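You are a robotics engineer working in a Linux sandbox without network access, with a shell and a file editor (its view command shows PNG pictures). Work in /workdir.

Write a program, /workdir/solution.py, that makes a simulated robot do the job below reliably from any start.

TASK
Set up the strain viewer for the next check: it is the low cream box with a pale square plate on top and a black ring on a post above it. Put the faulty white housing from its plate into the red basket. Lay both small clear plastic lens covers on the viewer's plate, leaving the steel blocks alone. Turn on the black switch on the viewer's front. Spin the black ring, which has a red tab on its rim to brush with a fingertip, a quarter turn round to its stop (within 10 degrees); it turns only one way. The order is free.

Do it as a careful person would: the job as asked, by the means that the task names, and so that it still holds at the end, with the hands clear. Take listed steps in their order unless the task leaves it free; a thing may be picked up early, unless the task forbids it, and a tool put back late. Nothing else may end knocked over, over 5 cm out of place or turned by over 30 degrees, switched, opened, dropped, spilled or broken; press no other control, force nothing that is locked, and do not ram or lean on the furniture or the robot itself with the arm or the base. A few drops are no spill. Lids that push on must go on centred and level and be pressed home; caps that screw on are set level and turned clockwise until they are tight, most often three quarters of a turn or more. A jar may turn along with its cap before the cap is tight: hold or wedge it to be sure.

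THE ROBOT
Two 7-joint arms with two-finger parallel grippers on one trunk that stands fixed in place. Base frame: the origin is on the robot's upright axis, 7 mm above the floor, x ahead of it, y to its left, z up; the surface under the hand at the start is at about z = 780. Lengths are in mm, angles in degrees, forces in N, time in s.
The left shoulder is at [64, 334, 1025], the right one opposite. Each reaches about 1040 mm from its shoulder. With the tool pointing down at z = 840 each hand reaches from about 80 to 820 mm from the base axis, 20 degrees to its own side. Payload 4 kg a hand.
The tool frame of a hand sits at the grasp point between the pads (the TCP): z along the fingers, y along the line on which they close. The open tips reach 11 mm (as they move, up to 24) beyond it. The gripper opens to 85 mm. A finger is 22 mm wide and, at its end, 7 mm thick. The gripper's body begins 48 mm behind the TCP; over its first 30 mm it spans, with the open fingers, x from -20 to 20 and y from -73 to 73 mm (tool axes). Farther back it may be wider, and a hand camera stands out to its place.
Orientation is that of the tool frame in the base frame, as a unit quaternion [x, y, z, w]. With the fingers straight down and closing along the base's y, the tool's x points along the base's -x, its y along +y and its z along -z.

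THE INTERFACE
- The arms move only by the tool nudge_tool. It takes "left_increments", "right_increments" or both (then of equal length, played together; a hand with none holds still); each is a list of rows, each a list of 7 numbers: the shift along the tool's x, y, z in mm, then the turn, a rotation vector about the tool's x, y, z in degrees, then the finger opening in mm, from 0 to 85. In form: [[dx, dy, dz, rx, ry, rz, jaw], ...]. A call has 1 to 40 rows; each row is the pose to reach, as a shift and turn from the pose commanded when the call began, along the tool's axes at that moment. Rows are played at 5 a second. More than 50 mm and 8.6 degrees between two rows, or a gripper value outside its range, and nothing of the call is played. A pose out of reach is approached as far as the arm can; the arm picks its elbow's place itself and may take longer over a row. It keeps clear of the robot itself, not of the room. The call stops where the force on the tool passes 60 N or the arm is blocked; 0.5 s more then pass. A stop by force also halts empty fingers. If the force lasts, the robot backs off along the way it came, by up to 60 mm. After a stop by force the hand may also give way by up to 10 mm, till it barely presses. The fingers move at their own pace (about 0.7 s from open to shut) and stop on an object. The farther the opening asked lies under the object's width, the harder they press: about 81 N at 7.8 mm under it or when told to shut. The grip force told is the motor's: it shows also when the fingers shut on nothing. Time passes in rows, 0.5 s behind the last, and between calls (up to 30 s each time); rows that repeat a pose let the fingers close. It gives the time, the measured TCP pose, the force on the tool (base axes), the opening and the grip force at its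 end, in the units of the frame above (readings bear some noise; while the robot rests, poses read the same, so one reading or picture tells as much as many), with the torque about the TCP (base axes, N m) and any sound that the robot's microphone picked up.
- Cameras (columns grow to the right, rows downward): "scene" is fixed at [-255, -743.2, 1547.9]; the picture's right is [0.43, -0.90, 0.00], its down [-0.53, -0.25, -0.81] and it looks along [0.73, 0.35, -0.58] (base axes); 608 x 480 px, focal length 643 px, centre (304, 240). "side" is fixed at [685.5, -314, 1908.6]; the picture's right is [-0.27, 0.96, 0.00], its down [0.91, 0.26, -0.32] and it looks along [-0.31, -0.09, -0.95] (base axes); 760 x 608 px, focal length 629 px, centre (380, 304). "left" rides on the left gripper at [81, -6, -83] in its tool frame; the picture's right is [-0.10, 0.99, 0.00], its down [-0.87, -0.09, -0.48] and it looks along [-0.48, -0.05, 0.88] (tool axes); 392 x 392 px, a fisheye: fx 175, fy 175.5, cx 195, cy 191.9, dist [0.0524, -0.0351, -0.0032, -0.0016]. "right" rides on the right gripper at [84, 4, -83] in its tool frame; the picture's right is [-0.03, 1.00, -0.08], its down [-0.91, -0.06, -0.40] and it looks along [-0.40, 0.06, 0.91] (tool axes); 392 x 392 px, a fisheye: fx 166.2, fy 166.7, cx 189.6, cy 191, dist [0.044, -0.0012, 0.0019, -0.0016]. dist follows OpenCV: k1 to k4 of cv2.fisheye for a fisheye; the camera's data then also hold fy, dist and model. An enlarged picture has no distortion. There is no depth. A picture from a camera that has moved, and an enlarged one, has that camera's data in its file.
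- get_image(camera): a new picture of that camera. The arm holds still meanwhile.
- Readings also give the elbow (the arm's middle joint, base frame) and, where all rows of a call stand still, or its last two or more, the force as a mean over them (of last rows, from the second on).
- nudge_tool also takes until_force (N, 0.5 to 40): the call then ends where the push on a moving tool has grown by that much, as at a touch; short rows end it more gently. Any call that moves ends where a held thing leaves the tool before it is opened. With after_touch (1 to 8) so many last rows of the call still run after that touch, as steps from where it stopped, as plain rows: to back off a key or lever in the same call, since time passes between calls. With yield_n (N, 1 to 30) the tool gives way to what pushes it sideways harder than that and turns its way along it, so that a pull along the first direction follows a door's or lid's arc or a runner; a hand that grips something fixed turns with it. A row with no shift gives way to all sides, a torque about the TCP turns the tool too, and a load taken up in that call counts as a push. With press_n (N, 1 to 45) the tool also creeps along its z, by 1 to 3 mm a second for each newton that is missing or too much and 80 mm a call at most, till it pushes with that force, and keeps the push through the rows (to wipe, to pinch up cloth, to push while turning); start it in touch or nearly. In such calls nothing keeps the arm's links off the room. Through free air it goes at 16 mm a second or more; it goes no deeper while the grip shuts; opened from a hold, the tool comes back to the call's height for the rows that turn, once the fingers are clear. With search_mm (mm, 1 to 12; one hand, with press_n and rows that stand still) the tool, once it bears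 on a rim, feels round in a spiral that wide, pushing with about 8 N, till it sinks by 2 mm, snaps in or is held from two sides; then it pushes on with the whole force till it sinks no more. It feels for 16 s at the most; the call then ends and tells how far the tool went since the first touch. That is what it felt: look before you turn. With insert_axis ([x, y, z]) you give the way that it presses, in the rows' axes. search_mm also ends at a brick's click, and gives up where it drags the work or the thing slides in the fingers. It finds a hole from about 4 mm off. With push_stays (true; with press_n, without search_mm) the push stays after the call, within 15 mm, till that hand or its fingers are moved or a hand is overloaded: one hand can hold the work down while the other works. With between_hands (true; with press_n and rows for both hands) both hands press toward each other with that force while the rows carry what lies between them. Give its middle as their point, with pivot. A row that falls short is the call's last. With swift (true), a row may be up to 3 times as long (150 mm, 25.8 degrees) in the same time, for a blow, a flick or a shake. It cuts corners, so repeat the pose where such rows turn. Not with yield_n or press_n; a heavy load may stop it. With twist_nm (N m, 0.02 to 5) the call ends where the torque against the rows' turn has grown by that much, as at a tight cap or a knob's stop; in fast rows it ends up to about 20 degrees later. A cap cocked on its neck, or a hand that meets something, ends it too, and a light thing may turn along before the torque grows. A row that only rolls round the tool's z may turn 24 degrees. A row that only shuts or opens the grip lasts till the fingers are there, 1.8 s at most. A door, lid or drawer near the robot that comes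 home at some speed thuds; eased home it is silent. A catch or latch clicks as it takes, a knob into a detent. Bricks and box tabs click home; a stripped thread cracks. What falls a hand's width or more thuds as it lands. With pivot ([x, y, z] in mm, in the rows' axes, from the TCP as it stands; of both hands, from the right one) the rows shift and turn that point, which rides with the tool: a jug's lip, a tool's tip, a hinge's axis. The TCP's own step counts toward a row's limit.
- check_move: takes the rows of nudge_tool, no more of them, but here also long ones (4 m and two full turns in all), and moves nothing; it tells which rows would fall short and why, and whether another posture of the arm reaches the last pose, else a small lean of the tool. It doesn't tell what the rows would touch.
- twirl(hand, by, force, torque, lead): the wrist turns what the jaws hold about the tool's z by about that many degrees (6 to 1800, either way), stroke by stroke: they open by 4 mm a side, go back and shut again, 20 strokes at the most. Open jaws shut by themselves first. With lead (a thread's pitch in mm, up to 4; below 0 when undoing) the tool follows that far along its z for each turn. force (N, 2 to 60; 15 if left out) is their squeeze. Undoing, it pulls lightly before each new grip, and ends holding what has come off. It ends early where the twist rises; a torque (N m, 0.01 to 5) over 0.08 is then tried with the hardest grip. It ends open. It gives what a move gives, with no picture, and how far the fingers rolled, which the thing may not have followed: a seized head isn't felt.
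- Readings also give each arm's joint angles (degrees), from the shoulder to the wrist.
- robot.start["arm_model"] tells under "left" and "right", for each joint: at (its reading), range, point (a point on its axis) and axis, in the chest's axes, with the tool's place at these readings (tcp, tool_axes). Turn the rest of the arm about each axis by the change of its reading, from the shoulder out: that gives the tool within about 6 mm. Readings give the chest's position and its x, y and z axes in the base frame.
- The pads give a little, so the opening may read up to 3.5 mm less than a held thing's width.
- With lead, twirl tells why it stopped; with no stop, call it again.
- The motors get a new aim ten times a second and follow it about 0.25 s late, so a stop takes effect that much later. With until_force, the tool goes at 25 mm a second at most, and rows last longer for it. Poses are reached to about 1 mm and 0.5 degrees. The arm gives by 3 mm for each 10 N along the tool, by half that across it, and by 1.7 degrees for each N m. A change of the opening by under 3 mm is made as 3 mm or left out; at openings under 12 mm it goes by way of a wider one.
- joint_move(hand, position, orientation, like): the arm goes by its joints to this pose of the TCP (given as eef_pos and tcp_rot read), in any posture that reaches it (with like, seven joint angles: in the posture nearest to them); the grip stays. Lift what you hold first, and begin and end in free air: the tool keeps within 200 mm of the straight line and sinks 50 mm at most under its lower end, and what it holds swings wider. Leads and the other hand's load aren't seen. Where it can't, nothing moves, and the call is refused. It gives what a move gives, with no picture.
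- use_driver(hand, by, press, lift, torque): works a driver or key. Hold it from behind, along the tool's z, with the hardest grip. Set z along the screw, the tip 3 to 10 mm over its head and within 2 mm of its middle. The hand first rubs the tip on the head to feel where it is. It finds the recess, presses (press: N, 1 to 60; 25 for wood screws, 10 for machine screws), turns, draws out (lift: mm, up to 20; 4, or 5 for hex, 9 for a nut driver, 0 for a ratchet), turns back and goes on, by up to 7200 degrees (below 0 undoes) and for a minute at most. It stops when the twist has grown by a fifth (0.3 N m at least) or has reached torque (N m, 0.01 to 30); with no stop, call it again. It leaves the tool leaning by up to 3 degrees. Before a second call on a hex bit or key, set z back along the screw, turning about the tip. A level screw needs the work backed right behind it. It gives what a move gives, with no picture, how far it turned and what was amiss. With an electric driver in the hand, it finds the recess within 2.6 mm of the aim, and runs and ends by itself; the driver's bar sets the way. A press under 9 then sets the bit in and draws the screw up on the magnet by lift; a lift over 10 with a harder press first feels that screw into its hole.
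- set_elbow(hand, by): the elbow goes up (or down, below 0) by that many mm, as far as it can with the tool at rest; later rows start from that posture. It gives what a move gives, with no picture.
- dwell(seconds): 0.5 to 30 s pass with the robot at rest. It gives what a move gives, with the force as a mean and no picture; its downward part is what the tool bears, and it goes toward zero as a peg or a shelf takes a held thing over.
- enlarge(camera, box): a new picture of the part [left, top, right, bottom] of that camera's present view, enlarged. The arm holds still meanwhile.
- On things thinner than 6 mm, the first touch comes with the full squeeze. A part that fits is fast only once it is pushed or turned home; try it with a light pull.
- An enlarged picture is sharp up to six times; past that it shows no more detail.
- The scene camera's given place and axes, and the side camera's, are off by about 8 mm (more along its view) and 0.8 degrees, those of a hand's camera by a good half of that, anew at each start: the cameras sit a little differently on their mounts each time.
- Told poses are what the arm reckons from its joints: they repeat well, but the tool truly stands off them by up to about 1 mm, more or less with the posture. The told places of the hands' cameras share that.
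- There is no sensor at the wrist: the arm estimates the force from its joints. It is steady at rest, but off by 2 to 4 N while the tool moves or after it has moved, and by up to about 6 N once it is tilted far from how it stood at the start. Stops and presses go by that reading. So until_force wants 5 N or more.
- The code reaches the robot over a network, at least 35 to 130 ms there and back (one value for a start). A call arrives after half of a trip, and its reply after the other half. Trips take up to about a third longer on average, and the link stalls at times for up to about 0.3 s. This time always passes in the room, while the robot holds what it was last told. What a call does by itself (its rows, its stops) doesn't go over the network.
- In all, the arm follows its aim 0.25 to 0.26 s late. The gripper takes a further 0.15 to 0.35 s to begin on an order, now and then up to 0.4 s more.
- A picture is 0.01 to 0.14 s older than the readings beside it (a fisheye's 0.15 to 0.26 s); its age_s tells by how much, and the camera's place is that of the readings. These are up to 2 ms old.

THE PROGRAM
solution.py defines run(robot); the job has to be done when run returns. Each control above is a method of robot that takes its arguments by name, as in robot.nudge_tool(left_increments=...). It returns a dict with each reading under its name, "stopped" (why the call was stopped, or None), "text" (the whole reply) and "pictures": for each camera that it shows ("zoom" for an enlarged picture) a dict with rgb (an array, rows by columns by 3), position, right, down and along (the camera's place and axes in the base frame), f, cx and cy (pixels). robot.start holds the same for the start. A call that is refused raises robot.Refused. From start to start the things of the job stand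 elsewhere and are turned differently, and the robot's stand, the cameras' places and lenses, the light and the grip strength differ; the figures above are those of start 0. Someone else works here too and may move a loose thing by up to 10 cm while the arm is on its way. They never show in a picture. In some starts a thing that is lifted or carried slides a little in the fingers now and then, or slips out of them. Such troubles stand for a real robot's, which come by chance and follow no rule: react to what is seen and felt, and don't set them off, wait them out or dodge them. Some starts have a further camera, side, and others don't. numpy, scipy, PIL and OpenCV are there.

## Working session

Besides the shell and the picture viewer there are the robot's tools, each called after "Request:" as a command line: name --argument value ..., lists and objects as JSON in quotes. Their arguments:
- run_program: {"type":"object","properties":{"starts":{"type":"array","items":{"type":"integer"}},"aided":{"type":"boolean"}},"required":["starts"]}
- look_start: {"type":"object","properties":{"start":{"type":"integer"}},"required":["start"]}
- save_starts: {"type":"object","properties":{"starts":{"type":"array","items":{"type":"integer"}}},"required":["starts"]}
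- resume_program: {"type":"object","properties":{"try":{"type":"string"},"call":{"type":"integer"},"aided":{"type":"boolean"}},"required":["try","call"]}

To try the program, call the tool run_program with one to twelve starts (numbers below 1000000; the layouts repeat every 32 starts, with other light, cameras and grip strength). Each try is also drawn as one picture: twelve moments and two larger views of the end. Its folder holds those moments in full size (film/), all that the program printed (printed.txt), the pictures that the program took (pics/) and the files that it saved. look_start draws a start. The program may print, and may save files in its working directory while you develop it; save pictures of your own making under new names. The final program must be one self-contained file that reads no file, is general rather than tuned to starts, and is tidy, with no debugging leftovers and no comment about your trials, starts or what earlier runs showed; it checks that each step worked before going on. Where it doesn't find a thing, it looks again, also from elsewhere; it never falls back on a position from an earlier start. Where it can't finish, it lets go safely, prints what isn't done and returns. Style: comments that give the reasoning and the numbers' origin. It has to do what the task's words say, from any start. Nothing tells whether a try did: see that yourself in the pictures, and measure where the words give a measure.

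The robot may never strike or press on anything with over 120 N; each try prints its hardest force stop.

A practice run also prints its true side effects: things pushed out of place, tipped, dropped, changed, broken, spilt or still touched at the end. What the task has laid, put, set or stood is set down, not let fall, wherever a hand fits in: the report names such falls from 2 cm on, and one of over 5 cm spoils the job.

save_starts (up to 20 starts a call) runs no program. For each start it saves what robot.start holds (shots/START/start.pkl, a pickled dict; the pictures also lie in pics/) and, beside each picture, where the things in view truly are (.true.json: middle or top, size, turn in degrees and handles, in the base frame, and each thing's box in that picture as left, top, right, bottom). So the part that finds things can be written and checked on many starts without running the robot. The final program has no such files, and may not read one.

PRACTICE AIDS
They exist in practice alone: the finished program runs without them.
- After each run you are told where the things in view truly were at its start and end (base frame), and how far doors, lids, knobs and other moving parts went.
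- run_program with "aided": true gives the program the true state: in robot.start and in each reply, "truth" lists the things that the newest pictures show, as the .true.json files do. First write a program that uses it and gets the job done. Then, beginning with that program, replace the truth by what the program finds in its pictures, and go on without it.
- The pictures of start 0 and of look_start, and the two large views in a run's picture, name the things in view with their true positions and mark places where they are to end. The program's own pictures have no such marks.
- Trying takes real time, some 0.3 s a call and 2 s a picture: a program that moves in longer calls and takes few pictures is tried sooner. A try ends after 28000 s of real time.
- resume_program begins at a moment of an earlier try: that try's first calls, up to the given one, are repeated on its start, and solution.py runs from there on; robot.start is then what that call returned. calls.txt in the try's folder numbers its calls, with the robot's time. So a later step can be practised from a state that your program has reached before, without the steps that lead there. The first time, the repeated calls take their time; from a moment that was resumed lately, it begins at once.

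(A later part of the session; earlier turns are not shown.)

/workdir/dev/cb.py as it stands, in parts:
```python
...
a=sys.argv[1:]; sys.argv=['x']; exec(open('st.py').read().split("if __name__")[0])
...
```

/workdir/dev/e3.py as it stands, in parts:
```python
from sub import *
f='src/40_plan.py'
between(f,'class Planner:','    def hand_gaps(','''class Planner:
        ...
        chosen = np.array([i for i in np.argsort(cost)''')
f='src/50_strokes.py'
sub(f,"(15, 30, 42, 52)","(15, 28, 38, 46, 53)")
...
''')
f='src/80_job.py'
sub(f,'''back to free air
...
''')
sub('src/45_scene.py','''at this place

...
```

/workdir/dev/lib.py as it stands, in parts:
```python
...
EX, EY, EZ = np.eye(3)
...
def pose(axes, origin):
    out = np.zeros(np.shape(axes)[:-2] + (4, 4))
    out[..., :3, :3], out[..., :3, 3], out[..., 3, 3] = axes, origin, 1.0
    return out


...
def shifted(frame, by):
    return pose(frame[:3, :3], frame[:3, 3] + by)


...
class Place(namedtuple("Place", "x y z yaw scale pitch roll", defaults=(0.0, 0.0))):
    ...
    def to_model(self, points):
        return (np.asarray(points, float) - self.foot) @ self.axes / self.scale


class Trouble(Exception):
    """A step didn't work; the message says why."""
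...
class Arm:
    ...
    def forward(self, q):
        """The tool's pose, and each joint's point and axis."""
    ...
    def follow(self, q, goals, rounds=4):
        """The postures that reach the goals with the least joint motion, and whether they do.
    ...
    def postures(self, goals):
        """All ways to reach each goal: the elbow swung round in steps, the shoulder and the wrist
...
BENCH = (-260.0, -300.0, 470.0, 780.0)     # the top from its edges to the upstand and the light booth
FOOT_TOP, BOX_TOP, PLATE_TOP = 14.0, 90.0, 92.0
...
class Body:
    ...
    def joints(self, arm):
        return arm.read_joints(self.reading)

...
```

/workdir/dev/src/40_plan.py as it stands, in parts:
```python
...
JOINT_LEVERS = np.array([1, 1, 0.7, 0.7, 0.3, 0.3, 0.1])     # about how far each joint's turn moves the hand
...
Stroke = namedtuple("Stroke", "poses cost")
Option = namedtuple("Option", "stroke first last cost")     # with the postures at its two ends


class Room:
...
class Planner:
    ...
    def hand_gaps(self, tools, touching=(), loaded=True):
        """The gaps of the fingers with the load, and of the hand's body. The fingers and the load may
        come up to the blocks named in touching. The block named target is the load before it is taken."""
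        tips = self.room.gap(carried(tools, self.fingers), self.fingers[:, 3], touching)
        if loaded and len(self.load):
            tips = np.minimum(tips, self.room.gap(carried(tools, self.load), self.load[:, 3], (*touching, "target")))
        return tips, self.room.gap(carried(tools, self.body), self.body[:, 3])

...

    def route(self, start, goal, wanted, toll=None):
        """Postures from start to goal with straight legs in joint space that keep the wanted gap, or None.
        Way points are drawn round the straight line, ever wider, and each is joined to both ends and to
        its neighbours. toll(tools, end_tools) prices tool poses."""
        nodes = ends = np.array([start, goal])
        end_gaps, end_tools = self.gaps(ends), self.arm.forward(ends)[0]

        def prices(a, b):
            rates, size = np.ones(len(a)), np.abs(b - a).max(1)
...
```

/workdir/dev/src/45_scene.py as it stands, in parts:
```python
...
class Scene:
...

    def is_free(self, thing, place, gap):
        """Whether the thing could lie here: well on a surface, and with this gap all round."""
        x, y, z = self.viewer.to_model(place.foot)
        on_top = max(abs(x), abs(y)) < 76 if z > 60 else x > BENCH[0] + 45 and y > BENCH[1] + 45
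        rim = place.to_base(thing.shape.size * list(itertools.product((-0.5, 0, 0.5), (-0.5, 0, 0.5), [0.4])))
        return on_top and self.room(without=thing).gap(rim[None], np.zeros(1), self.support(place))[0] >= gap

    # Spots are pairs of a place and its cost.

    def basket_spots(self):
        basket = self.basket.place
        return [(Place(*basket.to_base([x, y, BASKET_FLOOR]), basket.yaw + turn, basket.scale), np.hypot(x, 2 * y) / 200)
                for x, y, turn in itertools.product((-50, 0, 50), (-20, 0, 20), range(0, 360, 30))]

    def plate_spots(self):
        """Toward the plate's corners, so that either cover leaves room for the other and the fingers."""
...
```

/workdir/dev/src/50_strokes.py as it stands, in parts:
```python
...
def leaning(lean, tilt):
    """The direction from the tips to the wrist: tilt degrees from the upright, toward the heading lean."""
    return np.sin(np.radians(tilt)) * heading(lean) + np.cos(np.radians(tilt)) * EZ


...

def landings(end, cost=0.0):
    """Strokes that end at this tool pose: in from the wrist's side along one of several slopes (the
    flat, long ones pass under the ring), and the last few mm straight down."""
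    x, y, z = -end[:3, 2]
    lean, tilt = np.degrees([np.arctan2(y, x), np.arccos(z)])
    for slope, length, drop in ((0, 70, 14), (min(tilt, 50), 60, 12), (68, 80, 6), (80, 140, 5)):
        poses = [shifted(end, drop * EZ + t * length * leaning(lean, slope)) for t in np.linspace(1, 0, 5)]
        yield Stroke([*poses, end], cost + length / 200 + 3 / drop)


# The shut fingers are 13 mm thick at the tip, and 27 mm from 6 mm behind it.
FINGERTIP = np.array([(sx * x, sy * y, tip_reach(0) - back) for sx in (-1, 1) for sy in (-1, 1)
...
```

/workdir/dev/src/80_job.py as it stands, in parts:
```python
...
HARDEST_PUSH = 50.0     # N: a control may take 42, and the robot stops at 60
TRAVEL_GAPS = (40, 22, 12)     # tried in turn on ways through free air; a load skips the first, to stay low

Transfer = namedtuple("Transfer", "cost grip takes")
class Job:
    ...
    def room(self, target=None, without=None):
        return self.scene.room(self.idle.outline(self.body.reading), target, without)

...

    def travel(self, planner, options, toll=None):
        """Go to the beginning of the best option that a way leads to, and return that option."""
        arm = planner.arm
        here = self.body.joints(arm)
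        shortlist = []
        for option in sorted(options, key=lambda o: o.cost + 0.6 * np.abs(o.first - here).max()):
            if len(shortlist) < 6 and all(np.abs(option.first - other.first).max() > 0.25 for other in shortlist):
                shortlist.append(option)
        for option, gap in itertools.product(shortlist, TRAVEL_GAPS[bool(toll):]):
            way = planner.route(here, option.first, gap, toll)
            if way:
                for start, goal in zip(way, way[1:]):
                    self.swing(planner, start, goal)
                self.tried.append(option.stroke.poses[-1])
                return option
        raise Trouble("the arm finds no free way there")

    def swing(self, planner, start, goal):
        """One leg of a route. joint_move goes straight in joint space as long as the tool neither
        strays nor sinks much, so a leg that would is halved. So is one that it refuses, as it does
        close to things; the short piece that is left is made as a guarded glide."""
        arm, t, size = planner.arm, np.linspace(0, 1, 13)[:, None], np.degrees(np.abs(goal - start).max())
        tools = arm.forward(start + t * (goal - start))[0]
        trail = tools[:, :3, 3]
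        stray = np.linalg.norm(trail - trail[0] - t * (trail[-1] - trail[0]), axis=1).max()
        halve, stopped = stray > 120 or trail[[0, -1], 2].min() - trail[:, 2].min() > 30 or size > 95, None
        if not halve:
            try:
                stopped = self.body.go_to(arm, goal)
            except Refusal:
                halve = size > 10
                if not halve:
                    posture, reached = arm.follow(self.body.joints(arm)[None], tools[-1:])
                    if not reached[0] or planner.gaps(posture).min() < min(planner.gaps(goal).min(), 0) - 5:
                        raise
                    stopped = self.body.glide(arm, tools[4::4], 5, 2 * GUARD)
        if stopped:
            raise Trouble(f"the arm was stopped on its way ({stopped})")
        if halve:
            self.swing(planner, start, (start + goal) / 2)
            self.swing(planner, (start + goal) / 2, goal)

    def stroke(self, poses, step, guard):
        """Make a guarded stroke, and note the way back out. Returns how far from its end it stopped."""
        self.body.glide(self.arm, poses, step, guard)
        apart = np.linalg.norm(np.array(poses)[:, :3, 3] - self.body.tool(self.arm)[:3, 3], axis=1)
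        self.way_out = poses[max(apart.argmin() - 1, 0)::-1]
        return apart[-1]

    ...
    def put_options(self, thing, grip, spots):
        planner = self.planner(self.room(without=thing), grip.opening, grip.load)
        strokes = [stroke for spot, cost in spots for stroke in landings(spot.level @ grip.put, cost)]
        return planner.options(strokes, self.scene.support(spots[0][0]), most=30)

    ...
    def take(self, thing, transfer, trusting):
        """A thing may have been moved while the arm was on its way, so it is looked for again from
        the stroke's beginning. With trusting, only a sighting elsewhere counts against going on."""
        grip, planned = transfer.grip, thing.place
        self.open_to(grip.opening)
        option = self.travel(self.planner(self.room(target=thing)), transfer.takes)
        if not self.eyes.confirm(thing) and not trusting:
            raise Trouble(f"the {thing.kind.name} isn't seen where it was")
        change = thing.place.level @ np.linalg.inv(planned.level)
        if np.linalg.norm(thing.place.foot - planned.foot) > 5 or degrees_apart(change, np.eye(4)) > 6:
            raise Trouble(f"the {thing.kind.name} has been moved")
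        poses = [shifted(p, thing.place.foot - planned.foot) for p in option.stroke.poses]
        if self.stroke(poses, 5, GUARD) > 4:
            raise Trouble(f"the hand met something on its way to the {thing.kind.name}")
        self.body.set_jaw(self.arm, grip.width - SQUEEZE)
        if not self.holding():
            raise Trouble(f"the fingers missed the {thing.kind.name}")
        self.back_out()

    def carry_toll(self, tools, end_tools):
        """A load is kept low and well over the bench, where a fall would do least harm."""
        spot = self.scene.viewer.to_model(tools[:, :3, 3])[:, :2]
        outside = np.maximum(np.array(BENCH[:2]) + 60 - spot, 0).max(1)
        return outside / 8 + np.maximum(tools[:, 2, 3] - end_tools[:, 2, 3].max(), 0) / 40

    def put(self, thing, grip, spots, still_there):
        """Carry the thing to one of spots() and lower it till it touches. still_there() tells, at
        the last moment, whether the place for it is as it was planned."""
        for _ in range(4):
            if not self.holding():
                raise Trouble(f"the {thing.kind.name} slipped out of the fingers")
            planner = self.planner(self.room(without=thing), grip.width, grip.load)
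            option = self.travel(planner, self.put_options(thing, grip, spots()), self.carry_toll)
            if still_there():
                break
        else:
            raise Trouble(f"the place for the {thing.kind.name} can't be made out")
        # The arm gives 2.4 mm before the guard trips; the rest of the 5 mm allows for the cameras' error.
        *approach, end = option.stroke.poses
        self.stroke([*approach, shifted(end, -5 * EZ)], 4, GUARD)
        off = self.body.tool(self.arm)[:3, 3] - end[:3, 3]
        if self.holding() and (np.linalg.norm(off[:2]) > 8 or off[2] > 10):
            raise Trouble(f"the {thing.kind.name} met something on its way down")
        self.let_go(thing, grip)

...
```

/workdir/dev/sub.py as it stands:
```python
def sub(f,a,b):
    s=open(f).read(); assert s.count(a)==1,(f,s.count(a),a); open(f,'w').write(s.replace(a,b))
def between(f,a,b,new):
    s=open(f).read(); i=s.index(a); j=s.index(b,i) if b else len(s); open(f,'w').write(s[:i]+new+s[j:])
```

View /workdir/dev/cb.png

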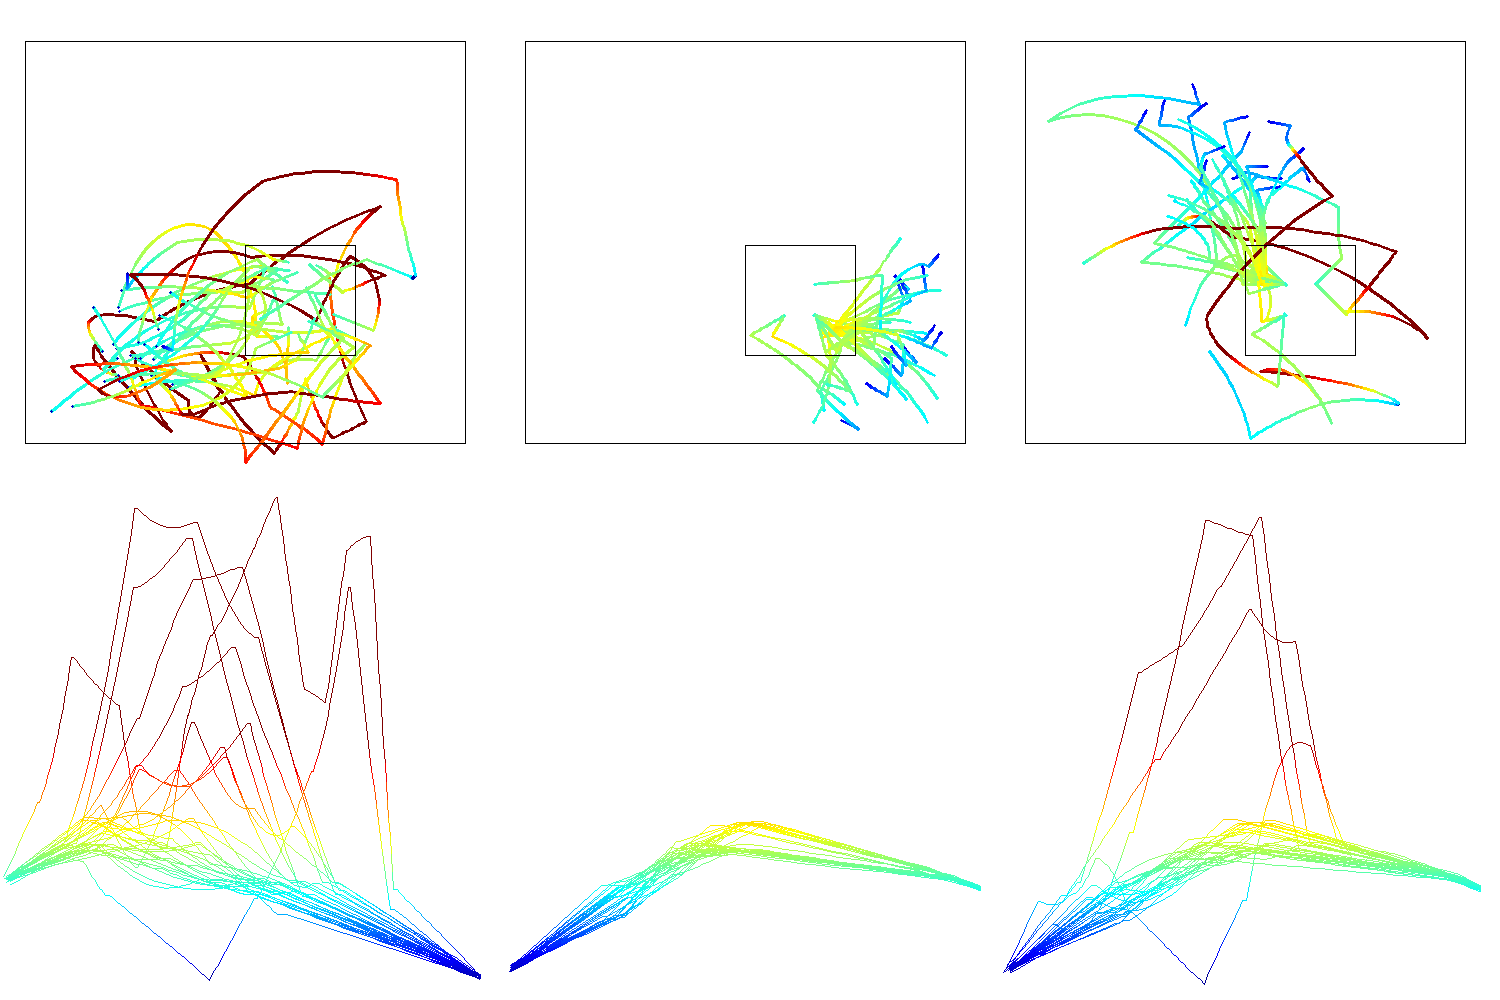

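```bash
cd /workdir/dev; cp cb.pkl cb_old.pkl; cat > e4.py <<'EOF'
from sub import *
f='src/40_plan.py'
between(f,'    def route(',None,'''    def way_points(self, way, spread, draw):
        """Random postures round a way. With a load they are drawn in the room, so that the load stays
        near its track while the hand swings round it."""
        def along(rows, t):
            return np.column_stack([np.interp(t, np.linspace(0, 1, len(rows)), column) for column in rows.T])

        count = 400
        t, spread = draw.uniform(-0.1, 1.1, count), spread * draw.uniform(0.2, 1.2, (count, 1))
        via = along(way, t)
        if len(self.load):
            track = self.arm.forward(way)[0][:, :3, 3]
            points = along(track, t + draw.normal(0, spread[:, 0])) + draw.normal(0, spread * (120, 120, 80))
            turns = Rotation.from_rotvec(draw.normal(0, spread * (0.4, 0.4, 1.6))).as_matrix()
            via = self.arm.follow(via, pose(turns @ self.arm.forward(via)[0][:, :3, :3], points), 8)[0]
        else:
            via = via + draw.normal(0, spread * np.ones(7))
        return np.clip(via, self.arm.low + 0.1, self.arm.high - 0.1)

    def route(self, start, goal, wanted, toll=None):
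        """Postures from start to goal with straight legs in joint space that keep the wanted gap, and
        the way's cost; or None. Way points are drawn round the straight line, ever wider, and each is
        joined to the best way so far and to its neighbours. toll(tools) prices the time spent at
        tool poses; with one, the first way found is bettered in further rounds."""
        nodes = ends = np.array([start, goal])
        end_gaps = self.gaps(ends)

        def prices(a, b):
            rates, size = np.ones(len(a)), np.abs(b - a).max(1)
            for spacing in (12, 1.2):     # a quick sieve first; 1.2 degrees are at most 20 mm at the hand
                legs = np.flatnonzero(np.isfinite(rates))
                if not len(legs):
                    break
                counts = (np.degrees(size[legs]) / spacing).astype(int) + 3
                q = np.vstack([np.linspace(a[leg], b[leg], count) for leg, count in zip(legs, counts)])
                # Near an end that is itself closer to something, the gap only has to grow.
                away = np.degrees(np.abs(q[:, None] - ends).max(2))
                need = np.minimum((end_gaps - 3 + wanted * away[..., None] / 40).min(1), wanted)
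                rate = np.where((self.gaps(q) >= need).all(1), 1.0, np.inf)
                if toll:
                    rate += toll(self.arm.forward(q)[0])
                rates[legs] = np.add.reduceat(rate, np.cumsum(counts) - counts) / counts
            return rates * (size + 0.3 * np.linalg.norm(b - a, axis=1) + 0.25)     # the last for the halt

        net, draw = np.full((2, 2), prices(ends[:1], ends[1:])[0]), np.random.default_rng(0)
        way, widening, narrowing = [0, 1], iter(np.linspace(0.2, 1.2, 12)), iter((0.6, 0.4, 0.3, 0.2, 0.1) if toll else ())
        while True:
            costs, following = dijkstra(net, directed=False, indices=1, return_predecessors=True)
            found = np.isfinite(costs[0])
            if found:
                way = [0]
                while way[-1] != 1:
                    way.append(following[way[-1]])
            spread = next(narrowing if found else widening, None)
            if not spread:
                return Route(list(nodes[way]), costs[0]) if found else None
            via = self.way_points(nodes[way], spread, draw)
            via = via[self.gaps(via).min(1) >= wanted][:70]
            new, nodes = np.arange(len(via)) + len(nodes), np.vstack([nodes, via])
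            apart = np.linalg.norm((via[:, None] - nodes) * JOINT_LEVERS, axis=2)
            apart[:, way], apart[np.arange(len(via)), new] = 0, np.inf
            i, j = (index.ravel() for index in np.broadcast_arrays(new[:, None], np.argsort(apart)[:, :len(way) + 3]))
            net = np.pad(net, (0, len(via)), constant_values=np.inf)
            net[i, j] = prices(nodes[i], nodes[j])


''')
sub(f,"# with the postures at its two ends\n","# with the postures at its two ends\nRoute = namedtuple(\"Route\", \"postures cost\")\n")
f='src/50_strokes.py'
between(f,'def landings(','# The shut fingers are','''def landings(end, cost, shares=(1,)):
    """Strokes that end at this tool pose: in from the wrist's side along one of several slopes (the
    flat, long ones pass under the ring), and the last few mm straight down. shares: of the slopes' lengths."""
    x, y, z = -end[:3, 2]
    lean, tilt = np.degrees([np.arctan2(y, x), np.arccos(z)])
    slopes = ((0, 70, 14), (min(tilt, 50), 60, 12), (68, 80, 6), (80, 140, 5))
    for (slope, length, drop), share in itertools.product(slopes, shares):
        poses = [shifted(end, drop * EZ + t * length * leaning(lean, slope)) for t in np.linspace(share, 0, 5)]
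        yield Stroke([*poses, end], cost + share * length / 200 + 3 / drop)


''')
f='src/45_scene.py'
sub(f,'''    # Spots are pairs''','''    def fall_toll(self, tools):
        """The harm if a load fell from these tool poses. Hard parts bounce about as far as they
        fall, so it is the greater the nearer the bench's edges are. The plate's middle catches a fall."""
        x, y, z = self.viewer.to_model(tools[..., :3, 3]).T
        fall = z - 25 - PLATE_TOP * np.clip((90 - np.maximum(abs(x), abs(y))) / 40, 0, 1)     # it hangs 25 mm low
        return (fall / 60) ** 2 * (1 + 8 * np.exp((BENCH[0] - x) / 90) + 8 * np.exp((BENCH[1] - y) / 90))

    # Spots are pairs''')
f='src/80_job.py'
sub(f,"TRAVEL_GAPS = (40, 22, 12)     # tried in turn on ways through free air; a load skips the first, to stay low","TRAVEL_GAPS = (40, 22, 12)     # tried in turn on ways through free air\nCARRY_GAPS = (16, 10)          # the same with a load, which is to stay low")
between(f,'    def travel(','    def swing(','''    def travel(self, planner, options):
        """Go to the beginning of the best option that a way leads to, and return that option. With a
        load the way itself matters, so three options are compared with their ways."""
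        here, shortlist = self.body.joints(planner.arm), []
        for option in sorted(options, key=lambda o: o.cost + 0.6 * np.abs(o.first - here).max()):
            if len(shortlist) < 6 and all(np.abs(option.first - other.first).max() > 0.25 for other in shortlist):
                shortlist.append(option)
        gaps, toll, rivals = (CARRY_GAPS, self.scene.fall_toll, 3) if len(planner.load) else (TRAVEL_GAPS, None, 1)
        ways = []
        for option in shortlist:
            routes = (planner.route(here, option.first, gap, toll) for gap in gaps)
            if len(ways) < rivals and (route := next(filter(None, routes), None)):
                ways.append((option, route))
        if not ways:
            raise Trouble("the arm finds no free way there")
        option, route = min(ways, key=lambda way: way[0].cost + way[1].cost)
        for start, goal in zip(route.postures, route.postures[1:]):
            self.swing(planner, start, goal)
        self.tried.append(option.stroke.poses[-1])
        return option

''')
between(f,'    def carry_toll(','    def put(','')
sub(f,"spots()), self.carry_toll)","spots()))")
sub(f,'''        strokes = [stroke for spot, cost in spots for stroke in landings(spot.level @ grip.put, cost)]
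''','''        strokes = [stroke for spot, cost in spots for stroke in landings(spot.level @ grip.put, cost, (0.2, 0.5, 1))]
        tolls = self.scene.fall_toll(np.array([stroke.poses[0] for stroke in strokes]))
        strokes = [stroke._replace(cost=stroke.cost + toll / 2) for stroke, toll in zip(strokes, tolls)]
''')
sub(f,'''missed the {thing.kind.name}")
''','''missed the {thing.kind.name}")
        # It is only lifted till it and the hand are clear.
        planner = self.planner(self.room(without=thing), grip.width, grip.load)
        clear = np.minimum(*planner.hand_gaps(np.array(self.way_out))) > 12
        self.way_out = self.way_out[:np.argmax([*clear, True]) + 1]
''')
EOF
cp -r src src_016; python3 e4.py; ./build.sh dbg.py; export OMP_NUM_THREADS=1 OPENBLAS_NUM_THREADS=1; time python3 cb.py 3 22 25 24 31 27 20 9 1 18
```

```text
n k ok time maxz risk*t maxrisk cpu
[ 18.     0.     1.    14.22 146.49   0.78   0.15  20.41]
[ 18.     1.     1.     7.12 129.76   0.37   0.2   16.09]
[ 18.     2.     1.    11.   139.53   0.32   0.1   23.35]
[[ 27.     0.     1.    26.15 134.42   1.51   0.2   33.68]
 [  3.     0.     1.    17.21 230.6    1.23   0.21  34.  ]
 [ 22.     2.     1.    29.74 200.73   1.11   0.2   64.89]
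 [ 31.     0.     1.    14.52 150.13   0.99   0.18  14.66]
 [ 24.     0.     1.    14.76 136.24   0.94   0.18  17.62]
 [  9.     0.     1.     9.65 125.59   0.75   0.19  13.49]
 [ 25.     0.     1.    15.52 147.96   0.64   0.12  23.13]
 [ 27.     2.     1.    17.73 147.08   0.56   0.13  29.88]
 [ 18.     0.     1.    12.34 154.3    0.55   0.14  15.54]
 [ 18.     1.     1.     8.38 139.15   0.5    0.18  10.17]]
real	5m15.003s
user	10m3.329s
sys	0m1.067s
```

View /workdir/dev/cb.png

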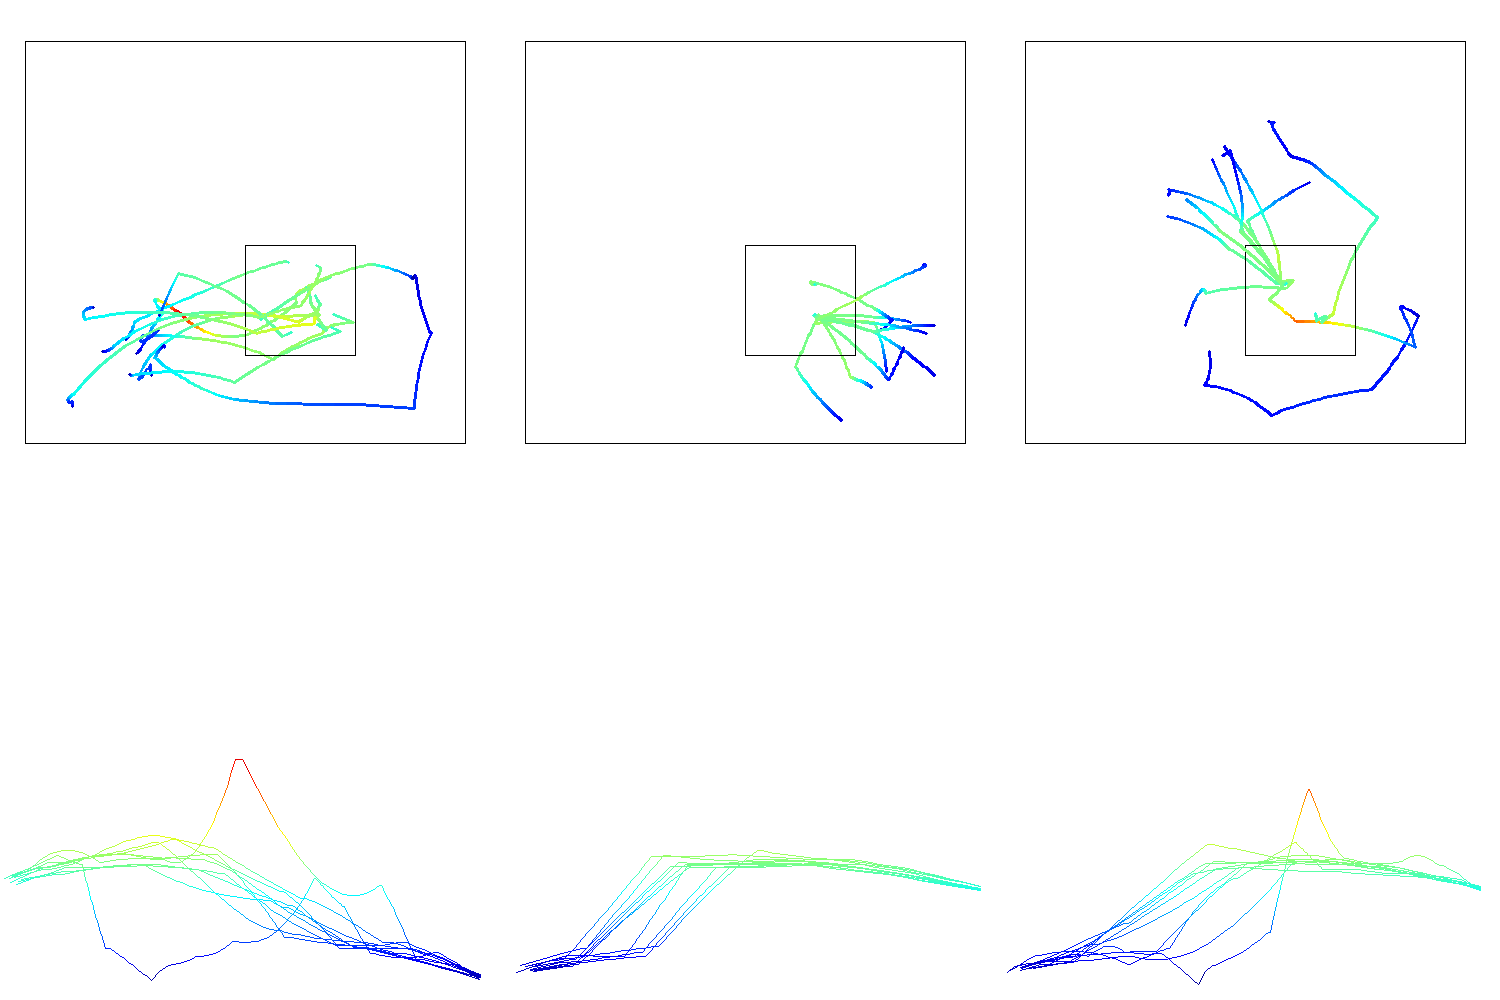

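```bash
cd /workdir/runs; F='measure_viewer\|set_jaw 85\|find_anywhere True\|changed by as much'; grep -v "$F" 017_start46/trace.txt | cut -c1-150 | sed 's/ cpu.*//' | sed -n 10,62p; echo; grep -v "$F" 017_start53/trace.txt | grep -A14 '^236 #51 plan_push' | cut -c1-150
```

```text
50 #28 plan_transfer None 
50 #28 plan_push [  0.8 -11.4  91.9] 
58 #28 set_jaw 0.0 0.0 
73 #29 confirm True hous at [  8.9 -43.4  91.4] yaw 104 sh 0 ERR [-0.1 -0.4 -0.2] -0.1 tilt 0 [0.65]
78 #29 stroke 0.3 
97 #32 find_near True hous at [  2.7 -13.   92.1] yaw 104 sh 0 ERR [-0.1 -0.2  0.4] 0.1 tilt 0 [0.75]
97 #32 plan_transfer 9.7 tilt 50 w 44 
102 #32 set_jaw 59.2 59.1 
114 #33 confirm True hous at [  2.9 -13.9  91.8] yaw 104 sh 0 ERR [-0.  -1.   0.1] 0.2 tilt 0 [0.65]
118 #33 stroke 0.7 
121 #33 set_jaw 39.7 44.3 
130 #33 set_jaw 53.7 54.0 
132 #33 set_jaw 39.7 40.0 
134 #33 set_jaw 59.2 59.1 
140 #35 find_near True hous at [-124.1  193.7    3.9] yaw 20 sh 0 ERR [ 0.8 -0.3  0.9] 0.0 tilt 0 [0.78]
140 #35 plan_transfer 5.4 tilt 5 w 44 
145 #35 set_jaw 59.3 59.1 
158 #36 confirm True hous at [-125.5  193.4    3.6] yaw 20 sh 0 ERR [-0.6 -0.4  0.6] 0.1 tilt 0 [0.81]
163 #36 stroke 1.1 
166 #36 set_jaw 39.8 44.3 
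172 #38 confirm True bask at [-125.6  224.5    0.6] yaw 109 sh 0 ERR [  7.  -21.8   0.8] -0.8 tilt 0 [0.23, 0.29]
178 #38 stroke 8.1 
180 #38 set_jaw 59.3 59.1 
188 #40 find_near True hous at [-126.2  223.6    3.7] yaw 350 sh 0 ERR [-0.5 -0.4  0.8] 0.3 tilt 0 [0.87]
188 #42 confirm True lens at [  35.8 -181.2    1. ] yaw 127 sh 0 ERR [-1.   0.4  1.2] 0.1 tilt 0 [0.07, 0.6]
196 #44 find_near True lens at [  35.8 -181.7    0. ] yaw 128 sh 0 ERR [-1.1 -0.   0.3] 1.2 tilt 0 [0.64]
196 #44 plan_transfer 6.8 tilt 44 w 49 
203 #44 set_jaw 69.3 69.1 
210 #45 confirm True lens at [  36.1 -181.8   -0.1] yaw 128 sh 0 ERR [-0.9 -0.1  0.3] 0.9 tilt 0 [0.65]
214 #45 stroke 0.5 
217 #45 set_jaw 44.8 51.6 
224 #45 set_jaw 58.8 59.7 
226 #45 set_jaw 44.8 44.8 
228 #45 set_jaw 69.3 69.7 
233 #49 find_near False lens at [ -31.5 -163.9    0. ] yaw 137 sh 0 ERR [125.6  96.1   0.3] -37.0 tilt 0 [0.05, 0.13]
233 #54 find_near True lens at [-157.6 -280.6    0. ] yaw 174 sh 0 ERR [-0.3 -0.5  0.3] -0.3 tilt 0 [0.56]
246 #56 find_near True lens at [-157.7 -280.2    0.1] yaw 175 sh 0 ERR [-0.3 -0.1  0.4] 0.3 tilt 0 [0.69]
246 #56 plan_transfer 5.5 tilt 44 w 33 
257 #56 set_jaw 47.9 48.3 
265 #57 confirm True lens at [-157.8 -280.3   -0.1] yaw 174 sh 0 ERR [-0.5 -0.3  0.2] -0.5 tilt 0 [0.34]
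269 #57 stroke 0.5 
271 #57 set_jaw 28.4 31.6 
282 #57 stroke 5.0 
285 #57 set_jaw 47.9 48.3 
294 #60 find_near True lens at [-30.4 -30.8  92. ] yaw 13 sh 0 ERR [ 0.  -0.6  0.2] -1.3 tilt 0 [0.58]
294 #62 confirm True lens at [218.8  38.9   1. ] yaw 165 sh 0 ERR [-1.9 -0.7  1.2] -0.1 tilt 0 [0.25, 0.75]
305 #64 find_near True lens at [220.   40.    0.1] yaw 165 sh 0 ERR [-0.6  0.2  0.3] -0.3 tilt 0 [0.8]
305 #64 plan_transfer 7.9 tilt 37 w 49 
311 #64 set_jaw 69.3 69.1 
320 #65 confirm True lens at [220.   40.    0.1] yaw 165 sh 0 ERR [-0.7  0.2  0.4] -0.2 tilt 0 [0.75]
324 #65 stroke 1.0 
327 #65 set_jaw 44.8 45.1 
329 #65 set_jaw 69.3 69.1 

236 #51 plan_push [128.2 210.8  -0. ]  cpu 35
270 #51 set_jaw 0.0 0.0  cpu 0
275 #52 confirm True lens at [178.5 198.9  -0.7] yaw 167 sh 2 ERR [-0.   0.1 -1.2] 0.4 tilt 90 [0.6] cpu 0
282 #52 stroke 0.4  cpu 0
290 #54 find_near True lens at [130.4 213.7  -0.1] yaw 163 sh 2 ERR [ 0.1 -0.5 -0.5] -0.2 tilt 90 [0.6] cpu 0
290 #54 plan_transfer 9.0 tilt 33 w 57  cpu 1
294 #54 set_jaw 72.1 72.5  cpu 0
298 #55 confirm True lens at [130.4 213.9  -0.3] yaw 164 sh 2 ERR [ 0.1 -0.3 -0.8] 0.3 tilt 90 [0.53] cpu 0
303 #55 stroke 0.5  cpu 0
306 #55 set_jaw 52.6 55.7  cpu 0
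327 #55 stroke 5.1  cpu 0
329 #55 set_jaw 72.1 72.5  cpu 0
341 #58 find_near True lens at [-28.5 -28.9  92.1] yaw 120 sh 0 ERR [-0.6 -0.3  0. ] -0.4 tilt 0 [0.54] cpu 0
341 #59 confirm True lens at [-221.2 -235.2   -0.4] yaw 52 sh 0 ERR [-1.5 -1.3 -0.9] -0.1 tilt 0 [0.63] cpu 0
346 #62 find_near True lens at [-220.6 -234.3    0.2] yaw 52 sh 0 ERR [-0.6 -0.3 -0.2] -0.5 tilt 0 [0.44, 0.34] cpu 1
```

```bash
cd /workdir/runs; grep -h 'bask at' 017_start46/trace.txt | cut -c1-150; for n in 48 49 50 51 52 53 54; do grep -h 'bask at' 017_start$n/trace.txt | sed -n 2,4p | sed 's/ at.*ERR//; s/cpu.*//' | tr '\n' '|'; echo; done; grep -h 'hous at\|stroke' 017_start54/trace.txt | cut -c1-120 | head -14; cd ../dev; export OMP_NUM_THREADS=1; python3 rp.py 017_start46:$(grep -h 'bask at' ../runs/017_start46/trace.txt | sed 's/.*#\([0-9]*\) .*/\1/' | uniq | head -7 | tr '\n' ',')37
```

```text
35 #11 find_near True bask at [-126.4  225.8   -0.2] yaw 109 sh 0 ERR [  7.  -25.8   1. ] 0.2 tilt 0 [0.55] cpu 0
35 #11 find_anywhere True bask at [-126.4  225.8   -0.2] yaw 109 sh 0 ERR [  7.  -25.8   1. ] 0.2 tilt 0 [0.92, 0.55] cpu 0
35 #24 confirm True bask at [-126.4  225.8   -0.4] yaw 109 sh 0 ERR [  7.  -25.8   0.8] 0.2 tilt 0 [0.56] cpu 0
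172 #38 confirm True bask at [-125.6  224.5    0.6] yaw 109 sh 0 ERR [  7.  -21.8   0.8] -0.8 tilt 0 [0.23, 0.29] cpu 0
437 #82 confirm False bask at [-125.8  224.3    0.6] yaw 109 sh 0 ERR [  7.  -21.8   0.8] -0.8 tilt 0 [0.22, 0.19] cpu 0
437 #86 find_near False bask at [-134.   246.1   -0.1] yaw 112 sh 0 ERR [ 1.3 -1.1  0.2] 2.1 tilt 0 [0.26, 0.25] cpu 0
437 #86 find_anywhere True bask at [-134.   246.1   -0.1] yaw 112 sh 0 ERR [ 1.3 -1.1  0.2] 2.1 tilt 0 [0.38, 0.51, 0.26, 0.25] cpu 1
29 #11 find_anywhere True bask [ 2.9 -2.8  0.7] -0.7 tilt 0 [0.66, 0.62] |29 #61 confirm True bask [ 3.4 -2.2  0.4] -0.7 tilt 0 [0.63] |171 #79 confirm True bask [ 2.4 -1.2  0.4] -0.7 tilt 0 [0.2, 0.52] |
96 #23 find_anywhere True bask [-0.4 -1.6 -0.4] 0.4 tilt 0 [0.71, 0.8] |96 #41 confirm True bask [-0.4 -1.  -0.6] 0.4 tilt 0 [0.78] |1047 #890 confirm False bask [ -3.4 -13.   -0.6] -4.6 tilt 0 [0.12, 0.25] |
70 #27 find_anywhere True bask [-9.2 -2.6 -0.1] 0.5 tilt 0 [0.09, 0.84, 0.67] |70 #45 confirm True bask [-4.8 -6.1  0.4] 0.7 tilt 0 [0.75] |166 #55 confirm True bask [-4.8 -6.1  0.4] 0.7 tilt 0 [0.14, 0.61] |
36 #11 find_anywhere True bask [ 1.1 -3.5  1.1] -1.0 tilt 0 [0.73, 0.68] |36 #55 confirm True bask [ 1.8 -1.2  0.3] -0.8 tilt 0 [0.73] |1773 #1610 confirm True bask [ 0.2 -0.4 -0.5] -0.4 tilt 0 [0.51] |
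34 #11 find_anywhere True bask [ 1.   2.9 -2.6] 3.4 tilt 0 [0.7, 0.63] |34 #72 confirm True bask [ 0.4  2.7 -2.6] 4.0 tilt 0 [0.64] |157 #82 confirm True bask [ 1.2  0.7 -1.6] 0.3 tilt 0 [0.59] |
35 #11 find_anywhere True bask [-1.2  0.6 -1.9] -0.6 tilt 0 [0.68, 0.78] |35 #28 confirm True bask [-1.1  1.8 -2.2] -0.5 tilt 0 [0.83] |1013 #771 confirm True bask [-0.1  2.8 -2.2] 0.5 tilt 0 [0.09, 0.7] |
34 #24 find_anywhere True bask [-2.2  1.  -0.9] 0.2 tilt 0 [0.15, 0.21, 0.44, 0.76, 0.63] |34 #43 confirm True bask [-2.5  0.3 -0.6] 0.1 tilt 0 [0.62] |129 #60 confirm True bask [-2.5 -0.7 -0.6] 0.1 tilt 0 [0.0, 0.57] |
34 #27 find_near True hous at [67.6 30.5 92. ] yaw 80 sh 1 ERR [-4.   0.5  4.6] 1.4 tilt 176 [0.44, 0.52] cpu 1
34 #27 find_anywhere True hous at [67.6 30.5 92. ] yaw 80 sh 1 ERR [-4.   0.5  4.6] 1.4 tilt 176 [0.51, 0.44, 0.52] cpu 
34 #44 confirm True hous at [68.9 29.1 91.7] yaw 77 sh 1 ERR [-2.6 -1.   4.3] -1.1 tilt 176 [0.63] cpu 0
57 #48 find_near True hous at [70.4 30.5 92. ] yaw 78 sh 1 ERR [-1.2  0.2  5. ] -0.8 tilt 176 [0.21, 0.57] cpu 1
71 #49 confirm True hous at [70.4 30.3 91.7] yaw 78 sh 1 ERR [-1.2 -0.   4.6] -0.9 tilt 176 [0.41] cpu 0
76 #49 stroke 0.2  cpu 0
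97 #52 find_near False hous at [-40.  266.5   4. ] yaw 20 sh 1 ERR [-33.1 -78.7   1.2] 35.5 tilt 0 [0.09, 0.16] cpu 1
97 #54 find_near True hous at [-10.9 339.9   4. ] yaw 345 sh 0 ERR [ 0.4 -0.5  1.2] 0.2 tilt 0 [0.73] cpu 1
97 #54 find_anywhere True hous at [-10.9 339.9   4. ] yaw 345 sh 0 ERR [ 0.4 -0.5  1.2] 0.2 tilt 0 [0.76, 0.73] cpu 2
108 #57 find_near True hous at [-12.7 339.6   3.7] yaw 345 sh 0 ERR [-1.3 -0.7  1. ] 0.7 tilt 0 [0.59] cpu 1
116 #58 confirm True hous at [-12.  339.5   3.4] yaw 345 sh 0 ERR [-0.6 -0.8  0.6] 0.6 tilt 0 [0.57] cpu 0
121 #58 stroke 0.2  cpu 0
136 #60 stroke 5.7  cpu 0
155 #62 find_near True hous at [-61.5 336.7   4. ] yaw 326 sh 0 ERR [-1.  -2.3  1.3] -0.9 tilt 0 [0.66] cpu 0
```

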